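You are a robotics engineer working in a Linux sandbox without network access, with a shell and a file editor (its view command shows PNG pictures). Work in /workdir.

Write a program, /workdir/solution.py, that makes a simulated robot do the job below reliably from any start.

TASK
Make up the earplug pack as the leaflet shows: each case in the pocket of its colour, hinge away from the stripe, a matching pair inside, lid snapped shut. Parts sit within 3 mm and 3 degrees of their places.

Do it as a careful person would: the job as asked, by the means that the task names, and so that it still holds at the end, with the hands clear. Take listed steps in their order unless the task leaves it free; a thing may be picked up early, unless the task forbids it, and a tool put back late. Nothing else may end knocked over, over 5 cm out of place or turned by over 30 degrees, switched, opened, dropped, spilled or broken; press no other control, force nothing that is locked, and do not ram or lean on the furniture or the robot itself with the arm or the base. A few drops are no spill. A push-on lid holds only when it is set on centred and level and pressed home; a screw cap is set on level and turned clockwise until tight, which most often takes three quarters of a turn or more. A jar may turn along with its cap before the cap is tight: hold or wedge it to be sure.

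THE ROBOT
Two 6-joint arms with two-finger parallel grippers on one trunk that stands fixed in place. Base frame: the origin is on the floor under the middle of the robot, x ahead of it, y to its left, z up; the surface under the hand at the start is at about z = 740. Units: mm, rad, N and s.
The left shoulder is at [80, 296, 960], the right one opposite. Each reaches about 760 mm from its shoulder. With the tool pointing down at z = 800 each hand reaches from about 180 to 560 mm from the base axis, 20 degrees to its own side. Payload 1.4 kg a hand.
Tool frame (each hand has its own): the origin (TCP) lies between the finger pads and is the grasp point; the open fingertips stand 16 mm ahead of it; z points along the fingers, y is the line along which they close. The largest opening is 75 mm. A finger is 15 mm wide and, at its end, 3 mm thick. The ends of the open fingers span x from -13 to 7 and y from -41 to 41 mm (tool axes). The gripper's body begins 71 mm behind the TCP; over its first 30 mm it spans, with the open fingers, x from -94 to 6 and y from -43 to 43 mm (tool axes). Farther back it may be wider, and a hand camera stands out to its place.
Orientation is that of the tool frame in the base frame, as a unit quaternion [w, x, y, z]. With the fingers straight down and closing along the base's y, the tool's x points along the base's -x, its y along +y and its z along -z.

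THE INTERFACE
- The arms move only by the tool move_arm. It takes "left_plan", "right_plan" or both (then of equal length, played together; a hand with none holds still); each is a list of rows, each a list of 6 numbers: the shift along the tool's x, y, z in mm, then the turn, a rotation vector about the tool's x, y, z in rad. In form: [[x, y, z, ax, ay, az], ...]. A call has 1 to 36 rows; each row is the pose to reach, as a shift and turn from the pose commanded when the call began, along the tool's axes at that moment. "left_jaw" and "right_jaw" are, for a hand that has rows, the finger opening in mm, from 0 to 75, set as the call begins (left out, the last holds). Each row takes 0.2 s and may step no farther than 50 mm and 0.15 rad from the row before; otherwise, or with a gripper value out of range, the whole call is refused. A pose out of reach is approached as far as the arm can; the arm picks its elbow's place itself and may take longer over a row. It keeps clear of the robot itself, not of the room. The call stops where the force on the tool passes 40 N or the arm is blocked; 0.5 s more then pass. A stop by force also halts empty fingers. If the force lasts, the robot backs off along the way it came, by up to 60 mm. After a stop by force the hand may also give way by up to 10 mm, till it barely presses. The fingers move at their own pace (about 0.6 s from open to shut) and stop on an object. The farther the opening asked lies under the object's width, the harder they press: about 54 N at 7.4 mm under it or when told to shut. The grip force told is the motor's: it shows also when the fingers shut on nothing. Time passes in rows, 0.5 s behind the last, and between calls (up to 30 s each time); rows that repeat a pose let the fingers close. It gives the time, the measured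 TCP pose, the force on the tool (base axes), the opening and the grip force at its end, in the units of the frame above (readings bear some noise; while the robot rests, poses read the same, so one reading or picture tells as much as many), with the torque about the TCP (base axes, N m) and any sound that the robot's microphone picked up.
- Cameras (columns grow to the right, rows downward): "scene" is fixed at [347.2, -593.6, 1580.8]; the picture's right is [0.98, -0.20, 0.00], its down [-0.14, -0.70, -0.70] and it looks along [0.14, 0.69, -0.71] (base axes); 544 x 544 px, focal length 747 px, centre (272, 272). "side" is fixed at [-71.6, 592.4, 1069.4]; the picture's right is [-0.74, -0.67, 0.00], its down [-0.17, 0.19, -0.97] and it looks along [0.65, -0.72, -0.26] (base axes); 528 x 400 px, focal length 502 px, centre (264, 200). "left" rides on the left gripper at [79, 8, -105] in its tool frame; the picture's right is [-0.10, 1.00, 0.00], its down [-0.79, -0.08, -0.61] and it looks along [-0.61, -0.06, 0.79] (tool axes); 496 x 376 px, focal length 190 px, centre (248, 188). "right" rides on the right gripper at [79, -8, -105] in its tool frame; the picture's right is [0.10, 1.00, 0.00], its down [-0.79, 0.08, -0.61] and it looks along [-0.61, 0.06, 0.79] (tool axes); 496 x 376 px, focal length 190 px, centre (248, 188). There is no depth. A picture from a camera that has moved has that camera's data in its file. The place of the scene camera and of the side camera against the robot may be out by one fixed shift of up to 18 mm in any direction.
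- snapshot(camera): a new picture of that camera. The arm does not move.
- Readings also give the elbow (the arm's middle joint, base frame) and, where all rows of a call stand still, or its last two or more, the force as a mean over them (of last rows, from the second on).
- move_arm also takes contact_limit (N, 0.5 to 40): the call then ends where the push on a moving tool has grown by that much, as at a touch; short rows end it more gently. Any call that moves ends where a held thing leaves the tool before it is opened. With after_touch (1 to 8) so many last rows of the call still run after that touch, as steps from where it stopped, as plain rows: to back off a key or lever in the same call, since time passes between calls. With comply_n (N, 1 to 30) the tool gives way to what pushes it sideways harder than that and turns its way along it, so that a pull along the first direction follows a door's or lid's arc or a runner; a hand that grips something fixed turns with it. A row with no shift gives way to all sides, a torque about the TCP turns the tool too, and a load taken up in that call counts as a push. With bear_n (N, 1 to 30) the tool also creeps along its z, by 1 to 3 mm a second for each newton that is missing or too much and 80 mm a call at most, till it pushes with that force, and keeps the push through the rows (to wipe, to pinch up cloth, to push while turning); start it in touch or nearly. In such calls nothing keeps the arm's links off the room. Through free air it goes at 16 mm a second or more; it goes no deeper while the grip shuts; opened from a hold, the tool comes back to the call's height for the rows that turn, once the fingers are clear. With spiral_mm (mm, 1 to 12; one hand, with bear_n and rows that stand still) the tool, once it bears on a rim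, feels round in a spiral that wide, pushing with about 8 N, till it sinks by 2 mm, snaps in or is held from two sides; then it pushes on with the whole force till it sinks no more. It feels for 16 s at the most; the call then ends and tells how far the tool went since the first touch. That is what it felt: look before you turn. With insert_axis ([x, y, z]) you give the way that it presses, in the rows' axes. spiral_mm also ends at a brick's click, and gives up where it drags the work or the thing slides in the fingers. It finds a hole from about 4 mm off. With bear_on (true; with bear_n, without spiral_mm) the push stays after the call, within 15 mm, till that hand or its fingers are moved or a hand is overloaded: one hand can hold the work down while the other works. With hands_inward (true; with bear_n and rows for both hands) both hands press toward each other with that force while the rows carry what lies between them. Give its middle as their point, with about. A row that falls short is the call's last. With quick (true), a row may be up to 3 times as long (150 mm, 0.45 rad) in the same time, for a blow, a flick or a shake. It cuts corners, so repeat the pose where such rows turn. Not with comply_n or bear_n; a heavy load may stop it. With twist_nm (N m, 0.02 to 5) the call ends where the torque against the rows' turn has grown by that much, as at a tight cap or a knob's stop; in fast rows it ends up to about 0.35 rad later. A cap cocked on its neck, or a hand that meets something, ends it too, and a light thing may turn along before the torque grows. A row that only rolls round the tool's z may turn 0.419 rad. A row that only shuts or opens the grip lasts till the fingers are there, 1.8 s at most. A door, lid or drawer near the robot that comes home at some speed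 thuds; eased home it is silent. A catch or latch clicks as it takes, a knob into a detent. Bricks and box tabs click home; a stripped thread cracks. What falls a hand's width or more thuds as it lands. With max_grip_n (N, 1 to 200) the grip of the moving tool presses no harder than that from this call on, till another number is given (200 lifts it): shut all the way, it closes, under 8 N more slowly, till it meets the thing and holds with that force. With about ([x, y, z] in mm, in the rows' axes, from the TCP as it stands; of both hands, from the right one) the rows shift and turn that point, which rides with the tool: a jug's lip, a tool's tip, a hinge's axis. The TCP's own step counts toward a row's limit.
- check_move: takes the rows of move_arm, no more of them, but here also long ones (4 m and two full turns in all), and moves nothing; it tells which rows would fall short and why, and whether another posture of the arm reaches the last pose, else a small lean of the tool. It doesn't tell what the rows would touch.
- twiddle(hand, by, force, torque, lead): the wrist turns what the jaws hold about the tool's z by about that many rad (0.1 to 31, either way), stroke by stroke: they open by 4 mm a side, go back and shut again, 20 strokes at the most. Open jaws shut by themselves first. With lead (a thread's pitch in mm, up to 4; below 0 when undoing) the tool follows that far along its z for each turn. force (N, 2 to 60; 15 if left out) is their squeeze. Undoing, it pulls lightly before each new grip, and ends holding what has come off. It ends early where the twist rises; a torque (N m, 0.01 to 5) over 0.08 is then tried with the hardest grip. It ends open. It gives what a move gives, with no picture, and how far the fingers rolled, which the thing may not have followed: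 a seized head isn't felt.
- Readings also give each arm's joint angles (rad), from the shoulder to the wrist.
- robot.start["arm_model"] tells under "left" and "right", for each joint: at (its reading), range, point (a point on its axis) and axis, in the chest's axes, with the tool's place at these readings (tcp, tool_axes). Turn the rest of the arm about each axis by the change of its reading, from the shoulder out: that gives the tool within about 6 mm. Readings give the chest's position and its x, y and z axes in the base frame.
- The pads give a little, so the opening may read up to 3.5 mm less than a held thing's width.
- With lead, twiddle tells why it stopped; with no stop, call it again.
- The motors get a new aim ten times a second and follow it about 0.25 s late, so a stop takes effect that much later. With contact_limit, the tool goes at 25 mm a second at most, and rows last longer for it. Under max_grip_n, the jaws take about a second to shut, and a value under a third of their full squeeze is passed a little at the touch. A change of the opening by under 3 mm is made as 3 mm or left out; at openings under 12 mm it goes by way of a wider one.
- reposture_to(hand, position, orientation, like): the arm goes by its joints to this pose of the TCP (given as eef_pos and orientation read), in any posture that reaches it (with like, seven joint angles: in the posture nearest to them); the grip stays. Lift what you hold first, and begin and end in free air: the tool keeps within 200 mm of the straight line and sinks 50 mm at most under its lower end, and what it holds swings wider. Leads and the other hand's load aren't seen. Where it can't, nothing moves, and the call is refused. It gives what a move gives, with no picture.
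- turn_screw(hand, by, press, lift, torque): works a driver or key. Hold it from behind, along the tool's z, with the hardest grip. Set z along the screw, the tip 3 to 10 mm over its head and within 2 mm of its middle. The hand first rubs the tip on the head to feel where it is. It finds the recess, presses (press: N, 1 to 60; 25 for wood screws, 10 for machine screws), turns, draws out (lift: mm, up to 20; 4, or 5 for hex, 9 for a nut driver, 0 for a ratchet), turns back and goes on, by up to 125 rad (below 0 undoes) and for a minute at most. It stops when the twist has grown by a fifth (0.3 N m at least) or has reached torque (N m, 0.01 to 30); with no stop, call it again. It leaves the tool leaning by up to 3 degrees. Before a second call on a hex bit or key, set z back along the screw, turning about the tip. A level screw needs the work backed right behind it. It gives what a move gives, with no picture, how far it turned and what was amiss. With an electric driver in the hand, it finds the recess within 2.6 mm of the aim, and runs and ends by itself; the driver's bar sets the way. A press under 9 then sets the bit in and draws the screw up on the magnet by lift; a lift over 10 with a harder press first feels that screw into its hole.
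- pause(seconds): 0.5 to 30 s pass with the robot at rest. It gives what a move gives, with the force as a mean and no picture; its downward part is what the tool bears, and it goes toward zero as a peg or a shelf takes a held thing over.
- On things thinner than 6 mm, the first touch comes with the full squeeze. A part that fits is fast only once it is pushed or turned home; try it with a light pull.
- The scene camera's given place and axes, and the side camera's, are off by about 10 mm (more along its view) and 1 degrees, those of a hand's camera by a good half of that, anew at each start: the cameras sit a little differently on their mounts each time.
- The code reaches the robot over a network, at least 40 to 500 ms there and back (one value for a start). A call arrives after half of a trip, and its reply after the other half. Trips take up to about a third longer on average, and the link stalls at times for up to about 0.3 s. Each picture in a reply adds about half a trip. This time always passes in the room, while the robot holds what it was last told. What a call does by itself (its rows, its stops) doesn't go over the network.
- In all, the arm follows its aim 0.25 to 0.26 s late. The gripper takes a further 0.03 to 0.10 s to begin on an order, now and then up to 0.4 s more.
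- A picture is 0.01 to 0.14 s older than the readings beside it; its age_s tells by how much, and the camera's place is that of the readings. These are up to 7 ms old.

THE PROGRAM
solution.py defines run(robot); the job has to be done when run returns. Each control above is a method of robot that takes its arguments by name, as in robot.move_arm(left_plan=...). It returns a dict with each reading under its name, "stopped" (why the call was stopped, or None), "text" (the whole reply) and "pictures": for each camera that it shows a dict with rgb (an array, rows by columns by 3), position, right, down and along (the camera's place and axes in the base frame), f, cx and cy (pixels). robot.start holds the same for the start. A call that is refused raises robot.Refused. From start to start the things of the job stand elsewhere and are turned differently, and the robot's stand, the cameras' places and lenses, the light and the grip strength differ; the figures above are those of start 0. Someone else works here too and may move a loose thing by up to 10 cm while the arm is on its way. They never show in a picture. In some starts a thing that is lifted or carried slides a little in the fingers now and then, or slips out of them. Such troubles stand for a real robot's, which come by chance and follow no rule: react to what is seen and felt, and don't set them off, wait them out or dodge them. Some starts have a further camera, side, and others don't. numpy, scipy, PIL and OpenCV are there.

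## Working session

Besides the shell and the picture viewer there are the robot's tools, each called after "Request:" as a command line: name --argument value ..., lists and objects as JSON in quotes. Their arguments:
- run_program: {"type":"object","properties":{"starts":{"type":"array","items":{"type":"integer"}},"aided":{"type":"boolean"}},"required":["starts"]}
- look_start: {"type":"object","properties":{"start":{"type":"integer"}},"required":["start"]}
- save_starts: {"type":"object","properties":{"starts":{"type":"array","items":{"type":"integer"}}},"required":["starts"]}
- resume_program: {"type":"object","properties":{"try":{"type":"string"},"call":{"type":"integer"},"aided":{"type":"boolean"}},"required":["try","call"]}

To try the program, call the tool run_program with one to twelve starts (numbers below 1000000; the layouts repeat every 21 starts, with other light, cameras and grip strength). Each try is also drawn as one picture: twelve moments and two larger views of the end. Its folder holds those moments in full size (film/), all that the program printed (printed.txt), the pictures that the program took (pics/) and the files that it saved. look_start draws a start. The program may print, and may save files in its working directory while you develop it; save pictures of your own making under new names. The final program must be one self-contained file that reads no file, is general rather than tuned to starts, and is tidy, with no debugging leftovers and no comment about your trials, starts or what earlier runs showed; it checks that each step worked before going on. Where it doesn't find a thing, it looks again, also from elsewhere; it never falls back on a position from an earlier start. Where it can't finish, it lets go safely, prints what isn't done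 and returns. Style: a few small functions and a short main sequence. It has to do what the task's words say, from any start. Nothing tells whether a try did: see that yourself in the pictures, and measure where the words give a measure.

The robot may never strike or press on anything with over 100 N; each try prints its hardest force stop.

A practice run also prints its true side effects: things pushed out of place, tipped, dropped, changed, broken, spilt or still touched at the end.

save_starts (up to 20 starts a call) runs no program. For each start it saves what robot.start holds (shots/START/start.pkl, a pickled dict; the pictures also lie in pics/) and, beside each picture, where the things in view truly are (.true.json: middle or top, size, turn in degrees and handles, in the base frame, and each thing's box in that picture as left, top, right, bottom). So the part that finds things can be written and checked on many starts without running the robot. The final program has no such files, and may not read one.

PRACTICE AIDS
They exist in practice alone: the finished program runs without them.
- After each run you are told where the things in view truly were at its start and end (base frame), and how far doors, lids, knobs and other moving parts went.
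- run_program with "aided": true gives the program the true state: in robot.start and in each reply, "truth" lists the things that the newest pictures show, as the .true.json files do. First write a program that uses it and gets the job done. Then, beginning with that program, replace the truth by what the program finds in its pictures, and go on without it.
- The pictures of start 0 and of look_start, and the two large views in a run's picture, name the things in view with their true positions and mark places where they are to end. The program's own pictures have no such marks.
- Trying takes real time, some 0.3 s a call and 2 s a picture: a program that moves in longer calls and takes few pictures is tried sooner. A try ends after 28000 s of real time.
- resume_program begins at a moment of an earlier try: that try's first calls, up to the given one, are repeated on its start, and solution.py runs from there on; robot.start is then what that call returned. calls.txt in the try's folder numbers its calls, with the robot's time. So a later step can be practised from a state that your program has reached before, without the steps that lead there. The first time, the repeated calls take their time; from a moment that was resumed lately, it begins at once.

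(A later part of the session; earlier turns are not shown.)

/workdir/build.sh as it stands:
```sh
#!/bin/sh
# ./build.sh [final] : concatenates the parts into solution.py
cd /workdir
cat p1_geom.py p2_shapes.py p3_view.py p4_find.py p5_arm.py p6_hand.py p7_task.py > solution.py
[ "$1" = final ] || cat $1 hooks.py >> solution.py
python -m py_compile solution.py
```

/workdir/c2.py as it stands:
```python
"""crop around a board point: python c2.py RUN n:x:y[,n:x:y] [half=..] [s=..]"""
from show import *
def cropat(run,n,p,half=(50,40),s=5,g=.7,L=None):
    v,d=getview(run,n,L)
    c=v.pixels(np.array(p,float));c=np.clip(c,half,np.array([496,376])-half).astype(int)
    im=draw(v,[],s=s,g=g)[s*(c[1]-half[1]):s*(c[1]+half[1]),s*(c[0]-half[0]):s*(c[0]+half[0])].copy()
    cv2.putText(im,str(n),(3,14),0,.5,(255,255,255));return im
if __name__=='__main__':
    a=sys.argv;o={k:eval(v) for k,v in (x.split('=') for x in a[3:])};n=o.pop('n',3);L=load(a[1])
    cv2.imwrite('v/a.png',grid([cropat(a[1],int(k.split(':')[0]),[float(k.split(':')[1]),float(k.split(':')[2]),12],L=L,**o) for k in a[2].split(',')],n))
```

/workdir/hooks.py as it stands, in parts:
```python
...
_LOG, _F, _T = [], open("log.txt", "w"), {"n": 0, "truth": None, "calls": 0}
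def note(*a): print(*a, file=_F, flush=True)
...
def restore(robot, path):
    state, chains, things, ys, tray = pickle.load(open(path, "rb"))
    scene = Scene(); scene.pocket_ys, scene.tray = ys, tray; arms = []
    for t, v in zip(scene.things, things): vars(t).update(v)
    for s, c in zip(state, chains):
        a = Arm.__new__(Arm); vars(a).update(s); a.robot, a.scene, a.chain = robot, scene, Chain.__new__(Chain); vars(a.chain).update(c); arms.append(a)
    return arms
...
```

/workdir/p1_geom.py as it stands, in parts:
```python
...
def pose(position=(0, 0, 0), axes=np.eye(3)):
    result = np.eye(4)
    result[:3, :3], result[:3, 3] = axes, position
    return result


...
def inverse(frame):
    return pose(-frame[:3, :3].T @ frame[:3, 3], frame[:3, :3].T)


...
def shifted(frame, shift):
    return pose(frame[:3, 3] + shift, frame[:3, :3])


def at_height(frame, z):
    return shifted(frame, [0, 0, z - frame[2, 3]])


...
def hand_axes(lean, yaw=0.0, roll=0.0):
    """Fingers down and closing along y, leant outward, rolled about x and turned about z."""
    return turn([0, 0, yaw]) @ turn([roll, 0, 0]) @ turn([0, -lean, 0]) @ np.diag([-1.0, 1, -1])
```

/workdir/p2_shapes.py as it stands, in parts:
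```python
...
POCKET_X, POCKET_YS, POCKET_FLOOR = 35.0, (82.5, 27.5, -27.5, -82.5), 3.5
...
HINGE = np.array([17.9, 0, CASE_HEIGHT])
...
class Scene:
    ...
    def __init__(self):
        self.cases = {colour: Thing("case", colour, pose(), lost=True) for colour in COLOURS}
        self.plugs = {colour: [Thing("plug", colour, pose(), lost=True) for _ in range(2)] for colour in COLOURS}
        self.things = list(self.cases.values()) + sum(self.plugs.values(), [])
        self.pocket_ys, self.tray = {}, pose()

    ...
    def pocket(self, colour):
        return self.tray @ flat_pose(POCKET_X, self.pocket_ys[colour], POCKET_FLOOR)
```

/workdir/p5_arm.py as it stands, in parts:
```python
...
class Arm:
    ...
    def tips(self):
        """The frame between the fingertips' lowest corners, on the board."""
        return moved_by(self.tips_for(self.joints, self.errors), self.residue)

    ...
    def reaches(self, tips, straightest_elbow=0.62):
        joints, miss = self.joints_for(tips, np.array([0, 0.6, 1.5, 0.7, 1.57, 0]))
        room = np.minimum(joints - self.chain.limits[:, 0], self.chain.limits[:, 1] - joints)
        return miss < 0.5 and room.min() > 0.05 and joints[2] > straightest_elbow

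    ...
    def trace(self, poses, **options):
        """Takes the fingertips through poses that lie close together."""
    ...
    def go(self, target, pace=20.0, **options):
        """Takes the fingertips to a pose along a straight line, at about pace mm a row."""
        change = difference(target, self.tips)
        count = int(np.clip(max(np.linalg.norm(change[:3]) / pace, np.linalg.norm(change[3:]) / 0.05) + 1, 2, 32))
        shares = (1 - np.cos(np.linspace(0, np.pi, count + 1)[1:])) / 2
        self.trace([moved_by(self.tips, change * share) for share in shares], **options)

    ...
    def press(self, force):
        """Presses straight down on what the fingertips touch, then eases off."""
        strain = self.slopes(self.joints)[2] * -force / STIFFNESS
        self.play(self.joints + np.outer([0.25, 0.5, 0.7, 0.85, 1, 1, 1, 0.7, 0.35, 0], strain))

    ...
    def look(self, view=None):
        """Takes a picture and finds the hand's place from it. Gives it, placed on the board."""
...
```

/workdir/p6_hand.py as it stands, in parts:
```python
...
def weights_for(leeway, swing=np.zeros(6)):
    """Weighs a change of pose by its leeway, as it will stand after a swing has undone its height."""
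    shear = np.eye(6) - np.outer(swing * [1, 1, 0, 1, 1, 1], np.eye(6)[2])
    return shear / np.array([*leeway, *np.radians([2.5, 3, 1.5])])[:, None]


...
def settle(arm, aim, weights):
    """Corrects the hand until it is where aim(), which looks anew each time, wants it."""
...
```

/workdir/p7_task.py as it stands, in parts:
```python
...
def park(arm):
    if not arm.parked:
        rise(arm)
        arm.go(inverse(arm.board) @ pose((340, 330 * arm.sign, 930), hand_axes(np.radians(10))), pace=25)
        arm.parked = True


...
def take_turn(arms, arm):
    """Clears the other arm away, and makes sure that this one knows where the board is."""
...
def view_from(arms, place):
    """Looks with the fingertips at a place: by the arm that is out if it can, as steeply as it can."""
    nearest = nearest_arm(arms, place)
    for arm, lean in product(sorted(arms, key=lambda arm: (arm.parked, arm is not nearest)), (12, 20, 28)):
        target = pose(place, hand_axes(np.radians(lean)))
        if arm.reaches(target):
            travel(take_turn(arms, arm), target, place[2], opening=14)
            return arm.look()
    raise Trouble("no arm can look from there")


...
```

```bash
cd /workdir
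cat > e10.py <<'EOF'


def lid_path(case, side, lean):
    axes = hand_axes(lean, roll=-side * np.radians(60))
    angles = np.radians(np.r_[-15, -15, -15, -15, np.linspace(-15, 156, 26)])
    radii = np.interp(angles, np.radians([-15, 60, 156]), [28.5, 25, 27])
    aside = np.r_[26, 22, 15, 8, np.full(26, 3)]
    points = HINGE + np.column_stack([radii * np.cos(angles), side * aside, radii * np.sin(angles)])
    return [case.pose @ pose(point, axes) @ pose((0, -side * 37.9, 0)) for point in points]


def tr(arm, case, tag):
    T = _T["truth"]; b = np.array([u for u in T if u["name"] == "earplug board"][0]["centre"])
    lid = [u for u in T if u["name"] == case.colour + " case lid"]
    cs = [u for u in T if u["name"] == "tinted case"]
    c = min(cs, key=lambda u: np.linalg.norm(u["centre"] - b - case.pose[:3, 3]))
    t = [u for u in T if u["name"] == "pack tray"][0]
    f = (inverse(case.pose) @ arm.tips @ pose((0, arm.sign * 37.9, 0)))[:3, 3]
    note("  TR", tag, case.colour, "finger", f, "lid", lid[0]["now"] if lid else None, "case", c["centre"] - b, c["yaw"] + 90, c["tilt"], "tray", t["centre"] - b, t["yaw"] + 90)


def sweep(arm, case, cuts, press):
    case.pose = arm.scene.pocket(case.colour)
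    paths = (lid_path(case, arm.sign, lean) for lean in np.radians([15, 20, 25, 30]))
    path = next((path for path in paths if arm.reaches(path[0], 0.85)), None)
    def aim():
        arm.look()
        return path[0]
    high = path[0][2, 3] + 42
    if arm.tips[2, 3] < high - 5: arm.go(at_height(arm.tips, high), pace=10)
    arm.go(at_height(path[0], high), opening=75)
    arm.go(aim(), pace=8)
    settle(arm, aim, weights_for((3, 3, 3)))
    tr(arm, case, "entry")
    for a, b in zip([1] + cuts, cuts + [len(path)]):
        arm.trace(path[a:b], touching=True)
        arm.look(); tr(arm, case, f"to{b}")
    if press:
        for force in (5, 9, 14, 20):
            arm.press(force)
            arm.look(); tr(arm, case, f"press{force} {arm.reading.get('heard')}")
            if "click" in arm.reading["text"]:
                break
    arm.go(shifted(arm.tips, [0, 0, 38]), pace=8)
    arm.look(); tr(arm, case, "up")


def run(robot):
    arms = restore(robot, "/workdir/runs/017_start7/state109.pkl")
    for a in arms: a.reading = robot.start
    scene = arms[0].scene
    for arm, colours in ((arms[1], ("blue", "green")), (arms[0], ("red", "yellow"))):
        take_turn(arms, arm)
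        for colour in colours:
            case = scene.cases[colour]
            sweep(arm, case, [5, 9, 13, 17, 21], False)
            for k in range(3): sweep(arm, case, [], False)
            sweep(arm, case, [], True)
            case.lid = 0.0
    park(arm)
EOF
./build.sh e10.py
```

```text
(no output)
```

Request:
resume_program --try "017_start7" --call 109 --aided true

```text
start 7: the program ran to its end; ended at 210 s after 5 calls; force stops 0; side effects: none; picture: runs/018_start7/film.png
truly, at the start (base frame, mm): tinted case middle [535.0, 195.0, 756.0], turned -90.0 degrees; silicone plug middle [438.0, -78.0, 766.0], turned -90.0 degrees; silicone plug middle [438.0, 186.0, 766.0], turned -90.0 degrees; tinted case middle [535.0, -205.0, 756.0], turned -90.0 degrees; silicone plug middle [438.0, 90.0, 766.0], turned -90.0 degrees; silicone plug middle [438.0, -174.0, 766.0], turned -90.0 degrees; tinted case middle [535.0, 265.0, 756.0], turned -90.0 degrees; silicone plug middle [438.0, 138.0, 766.0], turned -90.0 degrees; silicone plug middle [438.0, -30.0, 766.0], turned -90.0 degrees; tinted case middle [535.0, -135.0, 756.0], turned -90.0 degrees; silicone plug middle [438.0, -126.0, 766.0], turned -90.0 degrees; silicone plug middle [438.0, 234.0, 766.0], turned -90.0 degrees; red case lid middle [571.0, 195.0, 767.0], turned to 146.3 degrees (shut 0.0, open 170.0); green case lid middle [571.0, 265.0, 767.0], turned to 146.3 degrees (shut 0.0, open 170.0); earplug board middle [510.0, 30.0, 751.0], turned -90.0 degrees; blue case lid middle [571.0, -135.0, 767.0], turned to 146.3 degrees (shut 0.0, open 170.0)
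truly, at the end (base frame, mm): tinted case middle [546.0, 113.0, 760.0], turned -90.0 degrees; silicone plug middle [438.0, -78.0, 766.0], turned -90.0 degrees; silicone plug middle [438.0, 186.0, 766.0], turned -90.0 degrees; tinted case middle [545.0, 57.0, 760.0], turned -90.0 degrees; silicone plug middle [438.0, 90.0, 766.0], turned -90.0 degrees; silicone plug middle [438.0, -174.0, 766.0], turned -90.0 degrees; tinted case middle [545.0, 3.0, 760.0], turned -90.0 degrees; silicone plug middle [438.0, 138.0, 766.0], turned -90.0 degrees; silicone plug middle [438.0, -30.0, 766.0], turned -90.0 degrees; tinted case middle [545.0, -52.0, 760.0], turned -90.0 degrees; silicone plug middle [438.0, -126.0, 766.0], turned -90.0 degrees; silicone plug middle [438.0, 234.0, 766.0], turned -90.0 degrees; blue case lid middle [581.0, -52.0, 771.0], turned to 146.7 degrees (shut 0.0, open 170.0); green case lid middle [580.0, 3.0, 771.0], turned to 146.7 degrees (shut 0.0, open 170.0); pack tray middle [540.0, 30.0, 755.0], turned -90.0 degrees; yellow case lid middle [581.0, 57.0, 771.0], turned to 146.7 degrees (shut 0.0, open 170.0)
truly, parts that move: red case lid turns from 0 (shut) to 170 (open) degrees: 146.3 at the start, 146.3 to 146.7 on the way, 146.7 at the end; green case lid turns from 0 (shut) to 170 (open) degrees: 146.3 at the start, 146.3 to 146.7 on the way, 146.7 at the end; blue case lid turns from 0 (shut) to 170 (open) degrees: 146.3 at the start, 146.3 to 146.7 on the way, 146.7 at the end; yellow case lid turns from 0 (shut) to 170 (open) degrees: 146.3 at the start, 146.3 to 146.7 on the way, 146.7 at the end
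ceback (most recent call last):
  File "solution.py", line 1255, in run
    try: _run(robot)
         ~~~~^^^^^^^
  File "solution.py", line 1173, in run
    sweep(arm, case, [5, 9, 13, 17, 21], False)
    ~~~~~^^^^^^^^^^^^^^^^^^^^^^^^^^^^^^^^^^^^^^
  File "solution.py", line 1151, in sweep
    tr(arm, case, "entry")
    ~~^^^^^^^^^^^^^^^^^^^^
  File "solution.py", line 1130, in tr
    T = _T["truth"]; b = np.array([u for u in T if u["name"] == "earplug board"][0]["centre"])
                                  ~~~~~~~~~~~~~~~~~~~~~~~~~~~~~~~~~~~~~~~~~~~~~~^^^
IndexError: list index out of range
```

```bash
cd /workdir && python - <<'EOF'
s=open('e10.py').read()
s=s.replace('''b = np.array([u for u in T if u["name"] == "earplug board"][0]["centre"])''','''b = np.array([510, 30, 751.])''')
s=s.replace('''t = [u for u in T if u["name"] == "pack tray"][0]''','''t = ([u for u in T if u["name"] == "pack tray"] + [dict(centre=b, yaw=-90)])[0]''')
open('e10.py','w').write(s)
EOF
./build.sh e10.py; cat runs/018_start7/log.txt | cut -c1-170 | head
```

```text
   1 r 7r (8.7,-134.3,79.3|r-0.5 p11.4 y-0.6) dq[ -1 -18 -85 103   0  -1] miss[  0   1 -10   2  -2  -1] w15.1 F[6 3 1] 
   2 r 26r (79.8,-88.3,80.5|r59.6 p14.9 y-0.3) dq[-254   97  256 -840 -991  236] miss[ -4   6 -11   8 -10  -5] w74.9 F[-8 -1  0] 
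   3 look (79.4,-88.0,79.7|r59.6 p15.1 y-0.2) jump[-0.4  0.3 -0.8] sh 0.95 chi 1.5 tray[-0. -0.]
   4 r 10r (83.2,-89.3,40.5|r59.7 p16.5 y1.1) dq[ -4  95 -13 -80 -12  -4] miss[-1  1  4  5 -9  2] w74.9 F[2 0 0] 
   5 look (83.4,-88.9,40.7|r59.7 p16.6 y1.2) jump[0.1 0.4 0.3] sh 0.94 chi 1.0 tray[ 0. -0.]
Traceback (most recent call last):
  File "solution.py", line 1255, in run
    try: _run(robot)
         ~~~~^^^^^^^
  File "solution.py", line 1173, in run
```

Request:
resume_program --try "017_start7" --call 109 --aided true

```text
start 7: the program ran to its end; ended at 664 s after 243 calls; force stops 0; side effects: none; picture: runs/019_start7/film.png
truly, at the start (base frame, mm): tinted case middle [535.0, 195.0, 756.0], turned -90.0 degrees; silicone plug middle [438.0, -78.0, 766.0], turned -90.0 degrees; silicone plug middle [438.0, 186.0, 766.0], turned -90.0 degrees; tinted case middle [535.0, -205.0, 756.0], turned -90.0 degrees; silicone plug middle [438.0, 90.0, 766.0], turned -90.0 degrees; silicone plug middle [438.0, -174.0, 766.0], turned -90.0 degrees; tinted case middle [535.0, 265.0, 756.0], turned -90.0 degrees; silicone plug middle [438.0, 138.0, 766.0], turned -90.0 degrees; silicone plug middle [438.0, -30.0, 766.0], turned -90.0 degrees; tinted case middle [535.0, -135.0, 756.0], turned -90.0 degrees; silicone plug middle [438.0, -126.0, 766.0], turned -90.0 degrees; silicone plug middle [438.0, 234.0, 766.0], turned -90.0 degrees; red case lid middle [571.0, 195.0, 767.0], turned to 146.3 degrees (shut 0.0, open 170.0); green case lid middle [571.0, 265.0, 767.0], turned to 146.3 degrees (shut 0.0, open 170.0); earplug board middle [510.0, 30.0, 751.0], turned -90.0 degrees; blue case lid middle [571.0, -135.0, 767.0], turned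 to 146.3 degrees (shut 0.0, open 170.0)
truly, at the end (base frame, mm): tinted case middle [544.0, 110.0, 760.0], turned -89.0 degrees; silicone plug middle [438.0, -79.0, 766.0], turned -90.0 degrees; silicone plug middle [438.0, 185.0, 766.0], turned -90.0 degrees; tinted case middle [533.0, 57.0, 764.0], turned -109.0 degrees; silicone plug middle [438.0, 89.0, 766.0], turned -90.0 degrees; silicone plug middle [438.0, -175.0, 766.0], turned -89.0 degrees; tinted case middle [543.0, 2.0, 760.0], turned -90.0 degrees; silicone plug middle [438.0, 137.0, 766.0], turned -89.0 degrees; silicone plug middle [438.0, -31.0, 766.0], turned -90.0 degrees; tinted case middle [543.0, -54.0, 760.0], turned -90.0 degrees; silicone plug middle [438.0, -127.0, 766.0], turned -89.0 degrees; silicone plug middle [438.0, 233.0, 766.0], turned -90.0 degrees; red case lid middle [544.0, 110.0, 770.0], turned to -0.0 degrees (shut 0.0, open 170.0); yellow pyjama top middle [479.0, -617.0, 769.0], its own corners (two of the hem, then the upper outer ends) [[417.0, -598.0, 742.0], [445.0, -686.0, 742.0], [476.0, -713.0, 741.0], [438.0, -533.0, 741.0]], the middle of its top edge [580.0, -637.0, 742.0], 21% lying open; folded pyjama top middle [647.0, -490.0, 782.0], turned 75.0 degrees; folded pyjama top middle [640.0, -487.0, 761.0], turned 74.0 degrees
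truly, parts that move: red case lid turns from 0 (shut) to 170 (open) degrees: 146.3 at the start, -0 to 148.1 on the way, -0 at the end; green case lid turns from 0 (shut) to 170 (open) degrees: 146.3 at the start, -0 to 147.5 on the way, -0 at the end; blue case lid turns from 0 (shut) to 170 (open) degrees: 146.3 at the start, -0 to 146.7 on the way, -0 at the end; yellow case lid turns from 0 (shut) to 170 (open) degrees: 146.7 at the start, 134.5 to 148.5 on the way, 146.9 at the end
```

```bash
cd /workdir && grep -E "TR |Trace|Trouble" runs/019_start7/log.txt | cut -c1-150
```

```text
  TR entry blue finger [ 47.1 -26.    1.7] lid 146.7 case [ 35. -82.   9.] 0.0 0 tray [30.  0.  4.] 0.0
  TR to5 blue finger [45.8 -5.2  3.6] lid 146.7 case [ 35. -82.   9.] 0.0 0 tray [30.  0.  4.] 0.0
  TR to9 blue finger [44.3 -3.4 13.6] lid 141.6 case [ 34. -82.   9.] 2.0 1 tray [30.  0.  4.] 0.0
  TR to13 blue finger [38.2 -3.6 25.2] lid 131.3 case [ 34. -81.  12.] 0.0 8 tray [30.  0.  4.] 0.0
  TR to17 blue finger [29.6 -4.8 32.4] lid 124.2 case [ 32. -81.  15.] -6.0 16 tray [30.  0.  4.] 0.0
  TR to21 blue finger [16.1 -5.  35.1] lid 75.4 case [ 32. -82.  13.] -9.0 12 tray [29.  0.  4.] 0.0
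  TR to30 blue finger [-5.8 -3.4 21.4] lid 2.0 case [ 35. -81.   9.] -3.0 0 tray [29.  1.  4.] 0.0
  TR up blue finger [-6.1 -3.6 59.4] lid 137.8 case [ 34. -81.   9.] -3.0 0 tray [29.  1.  4.] 0.0
  TR entry blue finger [ 45.6 -27.8   1.5] lid 144.8 case [ 34. -81.   9.] -3.0 0 tray [29.  1.  4.] 0.0
  TR to30 blue finger [-5.1 -3.8 21.3] lid 2.0 case [ 35. -81.   9.] -3.0 0 tray [29.  1.  4.] 0.0
  TR up blue finger [-5.8 -3.9 60.5] lid 137.7 case [ 34. -81.   9.] -3.0 0 tray [29.  1.  4.] 0.0
  TR entry blue finger [ 44.3 -25.6   0.9] lid 145.0 case [ 34. -81.   9.] -2.0 0 tray [29.  1.  4.] 0.0
  TR to30 blue finger [-4.7 -4.5 20.5] lid -0.0 case [ 34. -81.   9.] -3.0 0 tray [29.  1.  4.] 0.0
  TR up blue finger [-4.5 -4.3 58.2] lid -0.0 case [ 34. -81.   9.] -3.0 0 tray [29.  1.  4.] 0.0
  TR entry blue finger [ 46.2 -26.8   3.5] lid -0.0 case [ 34. -81.   9.] -3.0 0 tray [29.  1.  4.] 0.0
  TR to30 blue finger [-4.1 -4.9 20.3] lid -0.0 case [ 34. -81.   9.] -2.0 0 tray [29.  1.  4.] 0.0
  TR up blue finger [-5.2 -5.3 55.5] lid -0.0 case [ 34. -81.   9.] -2.0 0 tray [29.  1.  4.] 0.0
  TR entry blue finger [ 45.6 -26.5   2.4] lid -0.0 case [ 34. -81.   9.] -2.0 0 tray [29.  1.  4.] 0.0
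  TR to30 blue finger [-3.5 -5.3 20.9] lid -0.0 case [ 34. -81.   9.] -2.0 0 tray [29.  1.  4.] 0.0
  TR press5 None blue finger [-3.6 -5.4 20.5] lid -0.0 case [ 34. -81.   9.] -1.0 0 tray [29.  1.  4.] 0.0
  TR press9 None blue finger [-3.5 -5.  20.5] lid -0.0 case [ 34. -81.   9.] -1.0 0 tray [29.  1.  4.] 0.0
  TR press14 None blue finger [-3.4 -4.8 20.3] lid -0.0 case [ 34. -81.   9.] 0.0 0 tray [29.  1.  4.] 0.0
  TR press20 None blue finger [-3.5 -4.5 20.3] lid -0.0 case [ 34. -81.   9.] 0.0 0 tray [29.  1.  4.] 0.0
  TR up blue finger [-2.7 -4.4 57.8] lid -0.0 case [ 33. -81.   9.] 0.0 0 tray [29.  1.  4.] 0.0
  TR entry green finger [ 44.5 -26.2   1.5] lid 147.5 case [ 34. -26.   9.] 0.0 0 tray [29.  1.  4.] 0.0
  TR to5 green finger [44.  -3.3  2.8] lid 147.5 case [ 34. -26.   9.] 0.0 0 tray [29.  1.  4.] 0.0
  TR to9 green finger [43.8 -3.2 14.4] lid 139.8 case [ 33. -26.  10.] 1.0 2 tray [29.  1.  4.] 0.0
  TR to13 green finger [38.6 -3.6 26.1] lid 130.0 case [ 32. -26.  12.] -3.0 8 tray [29.  1.  4.] 0.0
  TR to17 green finger [28.6 -3.4 31.5] lid 107.2 case [ 32. -26.  13.] -4.0 10 tray [29.  1.  4.] 0.0
  TR to21 green finger [15.5 -3.4 33.6] lid 65.4 case [ 33. -26.  12.] -6.0 8 tray [29.  1.  4.] 0.0
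  TR to30 green finger [-4.4 -1.8 21.6] lid 2.0 case [ 34. -26.   9.] -2.0 0 tray [29.  1.  4.] 0.0
  TR up green finger [-4.3 -1.7 58.9] lid 137.3 case [ 34. -26.   9.] -2.0 0 tray [29.  1.  4.] 0.0
  TR entry green finger [ 45.1 -26.2   0.6] lid 144.8 case [ 34. -26.   9.] -2.0 0 tray [29.  1.  4.] 0.0
  TR to30 green finger [-4.1 -4.5 22.3] lid 3.3 case [ 34. -26.   9.] -2.0 0 tray [29.  1.  4.] 0.0
  TR up green finger [-3.7 -4.2 59.6] lid 137.1 case [ 34. -26.   9.] -2.0 0 tray [29.  1.  4.] 0.0
  TR entry green finger [ 45.4 -26.3   2.7] lid 144.8 case [ 34. -26.   9.] -2.0 0 tray [29.  1.  4.] 0.0
  TR to30 green finger [-5.7 -4.7 21.5] lid 2.0 case [ 34. -26.   9.] -3.0 0 tray [29.  1.  4.] 0.0
  TR up green finger [-5.2 -4.4 61.3] lid 137.4 case [ 34. -26.   9.] -3.0 0 tray [29.  1.  4.] 0.0
  TR entry green finger [ 47.  -26.    5.1] lid 144.8 case [ 34. -26.   9.] -3.0 0 tray [29.  1.  4.] 0.0
  TR to30 green finger [-5.4 -5.3 21.9] lid 2.2 case [ 34. -27.   9.] -3.0 0 tray [29.  1.  4.] 0.0
  TR up green finger [-5.9 -5.4 60.3] lid 138.5 case [ 34. -27.   9.] -2.0 0 tray [29.  1.  4.] 0.0
  TR entry green finger [ 45.3 -26.5   2.7] lid 144.8 case [ 34. -27.   9.] -2.0 0 tray [29.  1.  4.] 0.0
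  TR to30 green finger [-4.8 -2.2 21.8] lid 2.1 case [ 34. -26.   9.] -1.0 0 tray [29.  1.  4.] 0.0
  TR press5 None green finger [-5.1 -2.2 21.3] lid 1.9 case [ 33. -26.   9.] -1.0 0 tray [29.  1.  4.] 0.0
  TR press9 click green finger [-5.4 -2.  20.5] lid -0.0 case [ 33. -26.   9.] 0.0 0 tray [29.  1.  4.] 0.0
  TR up green finger [-5.3 -1.9 58.2] lid -0.0 case [ 33. -26.   9.] 0.0 0 tray [29.  1.  4.] 0.0
  TR entry red finger [46.3 27.1  1.8] lid 148.1 case [35. 84.  9.] 0.0 0 tray [29.  1.  4.] 0.0
  TR to5 red finger [43.9  1.5  0.7] lid 148.1 case [35. 84.  9.] 0.0 0 tray [29.  1.  4.] 0.0
  TR to9 red finger [42.9  1.9 12.6] lid 140.3 case [33. 82. 10.] 0.0 2 tray [29.  1.  4.] 0.0
  TR to13 red finger [36.4  2.4 24. ] lid 131.7 case [32. 82. 13.] 4.0 12 tray [29.  1.  4.] 0.0
  TR to17 red finger [26.8  2.8 29. ] lid 102.3 case [32. 83. 13.] 8.0 12 tray [29.  1.  4.] 0.0
  TR to21 red finger [15.3  3.  34.6] lid 70.7 case [32. 83. 14.] 12.0 14 tray [29.  1.  4.] 0.0
  TR to30 red finger [-6.9  3.3 20. ] lid -0.0 case [34. 83.  9.] 4.0 0 tray [29.  0.  4.] 0.0
  TR up red finger [-5.6  3.1 58.4] lid -0.0 case [34. 83.  9.] 4.0 0 tray [29.  0.  4.] 0.0
  TR entry red finger [45.4 27.2  3.1] lid -0.0 case [34. 83.  9.] 4.0 0 tray [29.  0.  4.] 0.0
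  TR to30 red finger [-7.7  3.2 20.6] lid -0.0 case [34. 82.  9.] 4.0 0 tray [29.  0.  4.] 0.0
  TR up red finger [-9.4  3.4 55.9] lid -0.0 case [34. 82.  9.] 4.0 0 tray [29.  0.  4.] 0.0
  TR entry red finger [46.3 26.8  2.8] lid -0.0 case [34. 82.  9.] 4.0 0 tray [29.  0.  4.] 0.0
  TR to30 red finger [-9.5  2.8 20.3] lid -0.0 case [35. 82.  9.] 3.0 0 tray [30.  0.  4.] 0.0
  TR up red finger [-10.1   3.1  59.8] lid -0.0 case [35. 82.  9.] 3.0 0 tray [30.  0.  4.] 0.0
  TR entry red finger [43.8 26.9  2.7] lid -0.0 case [35. 82.  9.] 3.0 0 tray [30.  0.  4.] 0.0
  TR to30 red finger [-8.4  2.  20.2] lid -0.0 case [35. 81.  9.] 3.0 0 tray [30. -1.  4.] 0.0
  TR up red finger [-8.1  1.8 57.1] lid -0.0 case [35. 82.  9.] 3.0 0 tray [30. -1.  4.] 0.0
  TR entry red finger [46.8 25.8  2. ] lid -0.0 case [35. 82.  9.] 3.0 0 tray [30. -1.  4.] 0.0
  TR to30 red finger [-6.8  3.4 20.4] lid -0.0 case [35. 81.  9.] 3.0 0 tray [30. -1.  4.] 0.0
  TR press5 None red finger [-6.8  3.3 20.1] lid -0.0 case [35. 81.  9.] 3.0 0 tray [30. -1.  4.] 0.0
  TR press9 None red finger [-6.9  3.3 20.1] lid -0.0 case [34. 81.  9.] 2.0 0 tray [30. -1.  4.] 0.0
  TR press14 None red finger [-7.2  3.1 20. ] lid -0.0 case [34. 81.  9.] 2.0 1 tray [30. -1.  4.] 0.0
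  TR press20 None red finger [-7.3  3.3 20.1] lid -0.0 case [34. 81.  9.] 1.0 0 tray [30. -1.  4.] 0.0
  TR up red finger [-7.8  3.4 58.3] lid -0.0 case [34. 81.  9.] 1.0 0 tray [30. -1.  4.] 0.0
  TR entry yellow finger [46.3 24.9  4.1] lid 148.5 case [34. 26.  9.] 0.0 0 tray [30. -1.  4.] 0.0
  TR to5 yellow finger [45.5  3.4  3.3] lid 148.5 case [34. 26.  9.] 0.0 0 tray [30. -1.  4.] 0.0
  TR to9 yellow finger [41.6  3.8 10.4] lid 141.1 case [34. 26.  9.] 0.0 0 tray [30. -1.  4.] 0.0
  TR to13 yellow finger [36.8  4.1 20.1] lid 136.3 case [33. 25. 13.] 0.0 12 tray [29. -1.  4.] 0.0
  TR to17 yellow finger [26.   3.4 27.9] lid 134.5 case [30. 23. 18.] 13.0 34 tray [29. -1.  4.] 0.0
  TR to21 yellow finger [14.2  4.1 31.4] lid 145.2 case [33. 28. 12.] -11.0 9 tray [29. -1.  4.] 0.0
  TR to30 yellow finger [-8.   4.4 17. ] lid 145.2 case [33. 28. 12.] -11.0 9 tray [29. -1.  4.] 0.0
  TR up yellow finger [-6.5  4.  53.6] lid 145.2 case [33. 28. 12.] -11.0 9 tray [29. -1.  4.] 0.0
  TR entry yellow finger [45.8 25.6  2.7] lid 145.2 case [33. 28. 12.] -11.0 9 tray [29. -1.  4.] 0.0
  TR to30 yellow finger [-11.4   2.1  18.8] lid 145.1 case [31. 28. 12.] -12.0 9 tray [29. -1.  4.] 0.0
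  TR up yellow finger [-11.9   2.1  56.5] lid 145.1 case [31. 28. 12.] -12.0 9 tray [29. -1.  4.] 0.0
  TR entry yellow finger [46.8 25.4  2. ] lid 145.1 case [31. 28. 12.] -12.0 9 tray [29. -1.  4.] 0.0
  TR to30 yellow finger [-8.9  2.9 18.6] lid 145.2 case [21. 28. 13.] -21.0 14 tray [29. -1.  4.] 0.0
  TR up yellow finger [-9.2  2.9 54.7] lid 145.2 case [21. 28. 13.] -21.0 14 tray [29. -1.  4.] 0.0
  TR entry yellow finger [45.3 25.   1.5] lid 145.3 case [21. 28. 13.] -21.0 14 tray [29. -1.  4.] 0.0
  TR to30 yellow finger [-9.5  5.4 17. ] lid 145.8 case [22. 27. 13.] -21.0 14 tray [29. -2.  4.] 0.0
  TR up yellow finger [-11.1   5.6  54.5] lid 145.8 case [22. 27. 13.] -21.0 14 tray [29. -2.  4.] 0.0
  TR entry yellow finger [44.3 26.6  0.4] lid 145.8 case [22. 27. 13.] -21.0 14 tray [29. -2.  4.] 0.0
  TR to30 yellow finger [-10.5   3.   17.2] lid 145.8 case [22. 27. 13.] -21.0 14 tray [29. -2.  4.] 0.0
  TR press5 None yellow finger [-13.6   4.9  12.3] lid 146.1 case [21. 27. 13.] -21.0 9 tray [29. -2.  4.] 0.0
  TR press9 None yellow finger [-13.2   4.8  11.5] lid 146.2 case [21. 27. 14.] -19.0 15 tray [29. -2.  4.] 0.0
  TR press14 None yellow finger [-12.2   6.2  11.1] lid 146.3 case [23. 28. 17.] -17.0 25 tray [29. -2.  4.] 0.0
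  TR press20 None yellow finger [-11.4   6.3  10.8] lid 146.4 case [24. 28. 18.] -18.0 29 tray [29. -2.  4.] 0.0
  TR up yellow finger [-14.4   6.9  45.6] lid 146.9 case [23. 27. 13.] -19.0 12 tray [29. -2.  4.] 0.0
```

```bash
cd /workdir
python - <<'EOF'
s=open('e10.py').read()
a=s.index('def lid_path');b=s.index('def tr(')
s=s[:a]+'''def lid_path(case, side, lean, bias=3.0, below=11.0):
    slack = 3.0 + case.pose[0, 3] - POCKET_X
    turned = np.r_[np.radians([20, 23, 26, 29]), np.linspace(np.radians(33), lean + np.radians(81), 17)]
    radii = 35.5 + np.r_[9, 5, 2, -1, np.full(17, -bias)]
    tips = radii[:, None] * np.column_stack([np.cos(turned), np.sin(turned)]) + below * np.array([np.sin(lean), -np.cos(lean)])
    r, a = np.linalg.norm(tips[-1]), np.arctan2(tips[-1, 1], tips[-1, 0])
    rest = np.linspace(a, np.radians(164), 9)[1:]
    tips = np.vstack([tips, r * np.column_stack([np.cos(rest), np.sin(rest)])])
    return [case.pose @ pose(HINGE + (x - slack, 0, z), hand_axes(lean)) for x, z in tips]


'''+s[b:]
s=s.replace('@ pose((0, arm.sign * 37.9, 0))','').replace('np.radians([15, 20, 25, 30])','np.radians([25, 30, 35, 40, 45])').replace('0.85), None','0.75), None').replace('opening=75','opening=14').replace('high = path[0][2, 3] + 42','high = 50').replace('weights_for((3, 3, 3))','weights_for((2, 2, 1.5))').replace('[0, 0, 38]','[0, 0, 30]')
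s=s.replace('sweep(arm, case, [5, 9, 13, 17, 21], False)','sweep(arm, case, [5, 9, 13, 17, 21, 25], False)').replace('range(3)','range(2)')
s=s.replace('for arm, colours in ((arms[1], ("blue", "green")), (arms[0], ("red", "yellow"))):','for arm, colours in ((arms[1], ("blue", "green")), (arms[0], ("red", "yellow"))):')
open('e11.py','w').write(s)
EOF
./build.sh e11.py
```

```text
(no output)
```

Request:
resume_program --try "017_start7" --call 109 --aided true

```text
start 7: the program ran to its end; ended at 623 s after 246 calls; force stops 0; side effects: none; picture: runs/020_start7/film.png
truly, at the start (base frame, mm): tinted case middle [535.0, 195.0, 756.0], turned -90.0 degrees; silicone plug middle [438.0, -78.0, 766.0], turned -90.0 degrees; silicone plug middle [438.0, 186.0, 766.0], turned -90.0 degrees; tinted case middle [535.0, -205.0, 756.0], turned -90.0 degrees; silicone plug middle [438.0, 90.0, 766.0], turned -90.0 degrees; silicone plug middle [438.0, -174.0, 766.0], turned -90.0 degrees; tinted case middle [535.0, 265.0, 756.0], turned -90.0 degrees; silicone plug middle [438.0, 138.0, 766.0], turned -90.0 degrees; silicone plug middle [438.0, -30.0, 766.0], turned -90.0 degrees; tinted case middle [535.0, -135.0, 756.0], turned -90.0 degrees; silicone plug middle [438.0, -126.0, 766.0], turned -90.0 degrees; silicone plug middle [438.0, 234.0, 766.0], turned -90.0 degrees; red case lid middle [571.0, 195.0, 767.0], turned to 146.3 degrees (shut 0.0, open 170.0); green case lid middle [571.0, 265.0, 767.0], turned to 146.3 degrees (shut 0.0, open 170.0); earplug board middle [510.0, 30.0, 751.0], turned -90.0 degrees; blue case lid middle [571.0, -135.0, 767.0], turned to 146.3 degrees (shut 0.0, open 170.0)
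truly, at the end (base frame, mm): tinted case middle [526.0, 115.0, 767.0], turned -90.0 degrees; silicone plug middle [438.0, -78.0, 766.0], turned -90.0 degrees; silicone plug middle [438.0, 186.0, 766.0], turned -90.0 degrees; tinted case middle [531.0, 59.0, 763.0], turned -90.0 degrees; silicone plug middle [438.0, 90.0, 766.0], turned -90.0 degrees; silicone plug middle [438.0, -174.0, 766.0], turned -90.0 degrees; tinted case middle [543.0, 3.0, 760.0], turned -90.0 degrees; silicone plug middle [438.0, 138.0, 766.0], turned -90.0 degrees; silicone plug middle [438.0, -30.0, 766.0], turned -90.0 degrees; tinted case middle [544.0, -51.0, 760.0], turned -90.0 degrees; silicone plug middle [438.0, -126.0, 766.0], turned -90.0 degrees; silicone plug middle [438.0, 234.0, 766.0], turned -90.0 degrees; yellow pyjama top middle [479.0, -617.0, 769.0], its own corners (two of the hem, then the upper outer ends) [[417.0, -598.0, 742.0], [445.0, -686.0, 742.0], [476.0, -713.0, 741.0], [438.0, -533.0, 741.0]], the middle of its top edge [580.0, -637.0, 742.0], 21% lying open; red case lid middle [563.0, 115.0, 761.0], turned to 144.0 degrees (shut 0.0, open 170.0); folded pyjama top middle [647.0, -490.0, 782.0], turned 75.0 degrees; folded pyjama top middle [640.0, -487.0, 761.0], turned 74.0 degrees
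truly, parts that move: red case lid turns from 0 (shut) to 170 (open) degrees: 146.3 at the start, 137.5 to 148.1 on the way, 144 at the end; green case lid turns from 0 (shut) to 170 (open) degrees: 146.3 at the start, -0 to 147.7 on the way, -0 at the end; blue case lid turns from 0 (shut) to 170 (open) degrees: 146.3 at the start, -0 to 146.7 on the way, -0 at the end; yellow case lid turns from 0 (shut) to 170 (open) degrees: 146.7 at the start, 1.8 to 148.2 on the way, 147.2 at the end
```

```bash
cd /workdir && grep -E "TR |Trace|Trouble" runs/020_start7/log.txt | cut -c5-150 | sed 's/finger//; s/  */ /g'; grep -m3 -B1 "TR entry" runs/020_start7/log.txt | grep look
```

```text
 entry blue [61.2 -0.3 16. ] lid 146.7 case [ 35. -82. 9.] 0.0 0 tray [30. 0. 4.] 0.0
 to5 blue [54.4 -2.3 21.2] lid 134.1 case [ 33. -83. 9.] 0.0 0 tray [29. 0. 4.] 0.0
 to9 blue [45.5 -0.2 29.7] lid 115.0 case [ 33. -81. 9.] 0.0 0 tray [29. 0. 4.] 0.0
 to13 blue [34.8 0.1 35.2] lid 95.2 case [ 33. -81. 9.] 0.0 0 tray [29. 0. 4.] 0.0
 to17 blue [19.5 -2.2 33. ] lid 66.9 case [ 33. -82. 9.] 0.0 0 tray [29. 0. 4.] 0.0
 to21 blue [ 8.6 -1.2 29. ] lid 41.8 case [ 33. -81. 9.] 0.0 0 tray [29. 0. 4.] 0.0
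 to25 blue [ 1.2 -1.2 24.8] lid 18.4 case [ 33. -81. 9.] 0.0 0 tray [29. 0. 4.] 0.0
 to29 blue [ 0.3 -0.5 18.9] lid -0.0 case [ 36. -81. 9.] 0.0 0 tray [30. 1. 4.] 0.0
 up blue [ 1. -0.1 49.2] lid -0.0 case [ 36. -81. 9.] 0.0 0 tray [30. 1. 4.] 0.0
 entry blue [63.1 -1.4 14.9] lid -0.0 case [ 36. -81. 9.] 0.0 0 tray [30. 1. 4.] 0.0
 to29 blue [-4.9 -1.1 18.8] lid -0.0 case [ 37. -81. 9.] 0.0 0 tray [30. 1. 4.] 0.0
 up blue [-2.8 0. 50. ] lid -0.0 case [ 37. -81. 9.] 0.0 0 tray [30. 1. 4.] 0.0
 entry blue [63.7 -0.1 15.8] lid -0.0 case [ 37. -81. 9.] 0.0 0 tray [30. 1. 4.] 0.0
 to29 blue [-4. 0.6 19.2] lid -0.0 case [ 37. -81. 9.] 0.0 0 tray [30. 1. 4.] 0.0
 up blue [-6.4 -0.9 46.7] lid -0.0 case [ 37. -81. 9.] 0.0 0 tray [30. 1. 4.] 0.0
 entry blue [62.5 -2.2 15.5] lid -0.0 case [ 37. -81. 9.] 0.0 0 tray [30. 1. 4.] 0.0
 to29 blue [-2.8 0.8 19.2] lid -0.0 case [ 37. -81. 9.] 0.0 0 tray [30. 1. 4.] 0.0
 press5 None blue [-2.9 0.8 19.1] lid -0.0 case [ 36. -81. 9.] 0.0 0 tray [30. 1. 4.] 0.0
 press9 None blue [-2.4 0.9 18.9] lid -0.0 case [ 37. -81. 9.] 0.0 0 tray [30. 1. 4.] 0.0
 press14 None blue [-2. 1.1 18.8] lid -0.0 case [ 37. -81. 9.] 0.0 0 tray [30. 1. 4.] 0.0
 press20 None blue [-2. 1. 19.2] lid -0.0 case [ 37. -81. 9.] 0.0 0 tray [30. 1. 4.] 0.0
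 up blue [ 0.3 2.3 52.9] lid -0.0 case [ 37. -81. 9.] 0.0 0 tray [30. 1. 4.] 0.0
 entry green [64.6 -0.1 18.7] lid 147.3 case [ 35. -26. 9.] 0.0 0 tray [30. 1. 4.] 0.0
 to5 green [55.7 -0.7 23.6] lid 132.8 case [ 33. -26. 9.] 0.0 0 tray [29. 1. 4.] 0.0
 to9 green [43.6 -0.5 33.2] lid 108.0 case [ 33. -26. 9.] 0.0 0 tray [29. 1. 4.] 0.0
 to13 green [32.1 -0.5 37.2] lid 87.6 case [ 33. -26. 9.] 0.0 1 tray [29. 1. 4.] 0.0
 to17 green [15.3 2. 35.5] lid 60.0 case [ 33. -26. 9.] 0.0 0 tray [29. 1. 4.] 0.0
 to21 green [ 4.1 1.1 30.3] lid 37.2 case [ 33. -27. 9.] 0.0 0 tray [29. 1. 4.] 0.0
 to25 green [-1.9 1.7 25.3] lid 17.6 case [ 33. -27. 9.] 0.0 0 tray [29. 1. 4.] 0.0
 to29 green [-3.4 1.6 19.9] lid 2.1 case [ 33. -27. 9.] 0.0 0 tray [29. 1. 4.] 0.0
 up green [-3. 2.1 50.4] lid 134.3 case [ 34. -27. 9.] 0.0 0 tray [29. 1. 4.] 0.0
 entry green [65.1 1.1 17.4] lid 144.8 case [ 34. -27. 9.] 0.0 0 tray [29. 1. 4.] 0.0
 to29 green [-2.6 0.3 20. ] lid 2.1 case [ 33. -28. 9.] 0.0 0 tray [29. 1. 4.] 0.0
 up green [ 0.4 2.8 54. ] lid 133.7 case [ 33. -27. 9.] 0.0 0 tray [29. 1. 4.] 0.0
 entry green [67.1 -0.5 17.8] lid 147.7 case [ 33. -27. 9.] 0.0 0 tray [29. 1. 4.] 0.0
 to29 green [-2.3 1.1 19.9] lid 2.1 case [ 33. -26. 9.] 0.0 0 tray [29. 1. 4.] 0.0
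 up green [-1.8 1.4 52.2] lid 135.3 case [ 33. -26. 9.] 0.0 0 tray [29. 1. 4.] 0.0
 entry green [64.2 0.3 18.3] lid 144.8 case [ 33. -26. 9.] 0.0 0 tray [29. 1. 4.] 0.0
 to29 green [ 0.2 1.4 19.7] lid 2.0 case [ 33. -27. 9.] 0.0 0 tray [29. 1. 4.] 0.0
 press5 None green [ 0.9 1.6 19.6] lid 2.0 case [ 33. -27. 9.] 0.0 0 tray [29. 1. 4.] 0.0
 press9 click green [ 1.1 0.9 19.1] lid -0.0 case [ 33. -27. 9.] 0.0 0 tray [29. 1. 4.] 0.0
 up green [ 1.1 1.3 49.3] lid -0.0 case [ 33. -27. 9.] 0.0 0 tray [29. 1. 4.] 0.0
 entry red [62.6 -1.4 16.6] lid 148.1 case [35. 84. 9.] 0.0 0 tray [29. 1. 4.] 0.0
 to5 red [46.6 0.6 13.6] lid 145.1 case [22. 84. 12.] 3.0 10 tray [29. 1. 4.] 0.0
 to9 red [39.7 2.4 20.8] lid 145.6 case [19. 84. 13.] 3.0 12 tray [29. 1. 4.] 0.0
 to13 red [29.4 1.2 26.5] lid 146.0 case [16. 84. 16.] 2.0 26 tray [29. 1. 4.] 0.0
 to17 red [18.1 1.4 28.5] lid 146.0 case [16. 84. 16.] 2.0 26 tray [29. 1. 4.] 0.0
 to21 red [ 8.1 1.2 26.7] lid 146.0 case [16. 84. 16.] 2.0 26 tray [29. 1. 4.] 0.0
 to25 red [-1.2 -0. 22.7] lid 146.0 case [16. 84. 16.] 2.0 26 tray [29. 1. 4.] 0.0
 to29 red [-7. 2.7 12.5] lid 146.0 case [16. 84. 16.] 2.0 26 tray [29. 1. 4.] 0.0
 up red [-7. 2.6 43.4] lid 146.0 case [16. 84. 16.] 2.0 26 tray [29. 1. 4.] 0.0
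 entry red [62.9 -0.8 17.2] lid 146.0 case [16. 84. 16.] 2.0 26 tray [29. 1. 4.] 0.0
 to29 red [-5.1 0.7 14.3] lid 146.0 case [16. 84. 16.] 2.0 26 tray [29. 1. 4.] 0.0
 up red [-5.4 0.6 43.1] lid 146.0 case [16. 84. 16.] 2.0 26 tray [29. 1. 4.] 0.0
 entry red [62.4 0.7 16.8] lid 146.0 case [16. 84. 16.] 2.0 26 tray [29. 1. 4.] 0.0
 to29 red [-5.2 3.9 13.1] lid 146.0 case [16. 84. 16.] 2.0 26 tray [29. 1. 4.] 0.0
 up red [-7.8 5.2 39.9] lid 146.0 case [16. 84. 16.] 2.0 26 tray [29. 1. 4.] 0.0
 entry red [62.6 0.1 17.7] lid 146.0 case [16. 84. 16.] 2.0 26 tray [29. 1. 4.] 0.0
 to29 red [-4.7 1.9 14.7] lid 146.0 case [16. 84. 16.] 2.0 26 tray [29. 1. 4.] 0.0
 press5 None red [-12. 5.1 7.1] lid 146.2 case [14. 85. 15.] -1.0 22 tray [29. 1. 4.] 0.0
 press9 None red [-12.1 5.1 6.4] lid 146.5 case [15. 85. 16.] -3.0 24 tray [29. 1. 4.] 0.0
 press14 None red [-10.8 4.7 6. ] lid 142.5 case [16. 85. 16.] -2.0 29 tray [29. 1. 4.] 0.0
 press20 None red [-8.9 4.2 5.9] lid 137.6 case [18. 85. 17.] 0.0 32 tray [29. 1. 4.] 0.0
 up red [-8.6 4.1 38.8] lid 142.9 case [17. 85. 17.] -1.0 29 tray [29. 1. 4.] 0.0
 entry yellow [64.9 0.3 17.1] lid 148.2 case [34. 28. 9.] 0.0 0 tray [29. 1. 4.] 0.0
 to5 yellow [55.4 1.3 22.6] lid 131.4 case [33. 28. 9.] -1.0 0 tray [29. 1. 4.] 0.0
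 to9 yellow [44.9 -0.1 31.1] lid 109.0 case [34. 28. 9.] -1.0 0 tray [29. 1. 4.] 0.0
 to13 yellow [31.8 0.1 35.6] lid 86.3 case [33. 27. 9.] 0.0 0 tray [29. 1. 4.] 0.0
 to17 yellow [17.5 -0.6 32.3] lid 60.5 case [33. 28. 9.] 0.0 0 tray [29. 1. 4.] 0.0
 to21 yellow [ 7.1 -0.1 29.7] lid 39.9 case [33. 28. 9.] 0.0 0 tray [29. 1. 4.] 0.0
 to25 yellow [-0.1 1.4 22.9] lid 12.2 case [33. 28. 9.] 0.0 0 tray [29. 1. 4.] 0.0
 to29 yellow [-0.8 0.9 19.2] lid 1.8 case [36. 27. 9.] 0.0 0 tray [30. 1. 4.] 0.0
 up yellow [ 1. 0. 50.6] lid 134.3 case [35. 27. 9.] 0.0 0 tray [30. 1. 4.] 0.0
 entry yellow [63.5 0.3 15.9] lid 147.3 case [33. 28. 11.] 0.0 4 tray [29. 0. 4.] 0.0
 to29 yellow [-6. 2.5 13.9] lid 146.5 case [23. 28. 12.] 0.0 9 tray [29. 0. 4.] 0.0
 up yellow [-3.5 0.9 47. ] lid 146.5 case [23. 28. 12.] 0.0 9 tray [29. 0. 4.] 0.0
 entry yellow [63.6 0.4 16.8] lid 146.5 case [23. 28. 12.] 0.0 9 tray [29. 0. 4.] 0.0
 to29 yellow [-9.4 1.6 9.6] lid 146.5 case [23. 28. 12.] 0.0 9 tray [29. 0. 4.] 0.0
 up yellow [-7.8 0.7 45. ] lid 146.5 case [23. 28. 12.] 0.0 9 tray [29. 0. 4.] 0.0
 entry yellow [65.4 0.4 16.3] lid 146.5 case [23. 28. 12.] 0.0 9 tray [29. 0. 4.] 0.0
 to29 yellow [-5.8 0.7 14.2] lid 146.5 case [21. 29. 12.] 0.0 10 tray [29. 0. 4.] 0.0
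 press5 None yellow [-11.7 4.5 7.3] lid 146.7 case [21. 29. 12.] -2.0 11 tray [29. 0. 4.] 0.0
 press9 None yellow [-10.5 3.8 5.6] lid 146.8 case [21. 30. 12.] -3.0 11 tray [29. 0. 4.] 0.0
 press14 None yellow [-6.1 2.5 4.6] lid 146.9 case [21. 29. 12.] -2.0 11 tray [29. 0. 4.] 0.0
 press20 None yellow [-4.3 0.4 4.4] lid 147.1 case [21. 29. 12.] 1.0 11 tray [29. 0. 4.] 0.0
 up yellow [-4.2 0.1 35.7] lid 147.2 case [21. 29. 12.] 0.0 10 tray [29. 0. 4.] 0.0
   4 look (96.1,-82.8,19.5|r-0.2 p34.7 y0.1) jump[-0.8  1.4 -0.6] sh 0.97 chi 1.2 tray[0.  0.1]
  30 look (98.2,-83.4,18.4|r-0.7 p35.9 y-0.2) jump[ 0.9 -0.4  0.7] sh 0.96 chi 1.2 tray[0.4 0.1]
  40 look (99.4,-81.9,19.3|r-0.5 p35.3 y0.3) jump[-0.1  0.1 -0. ] sh 0.97 chi 0.6 tray[0.5 0.3]
```

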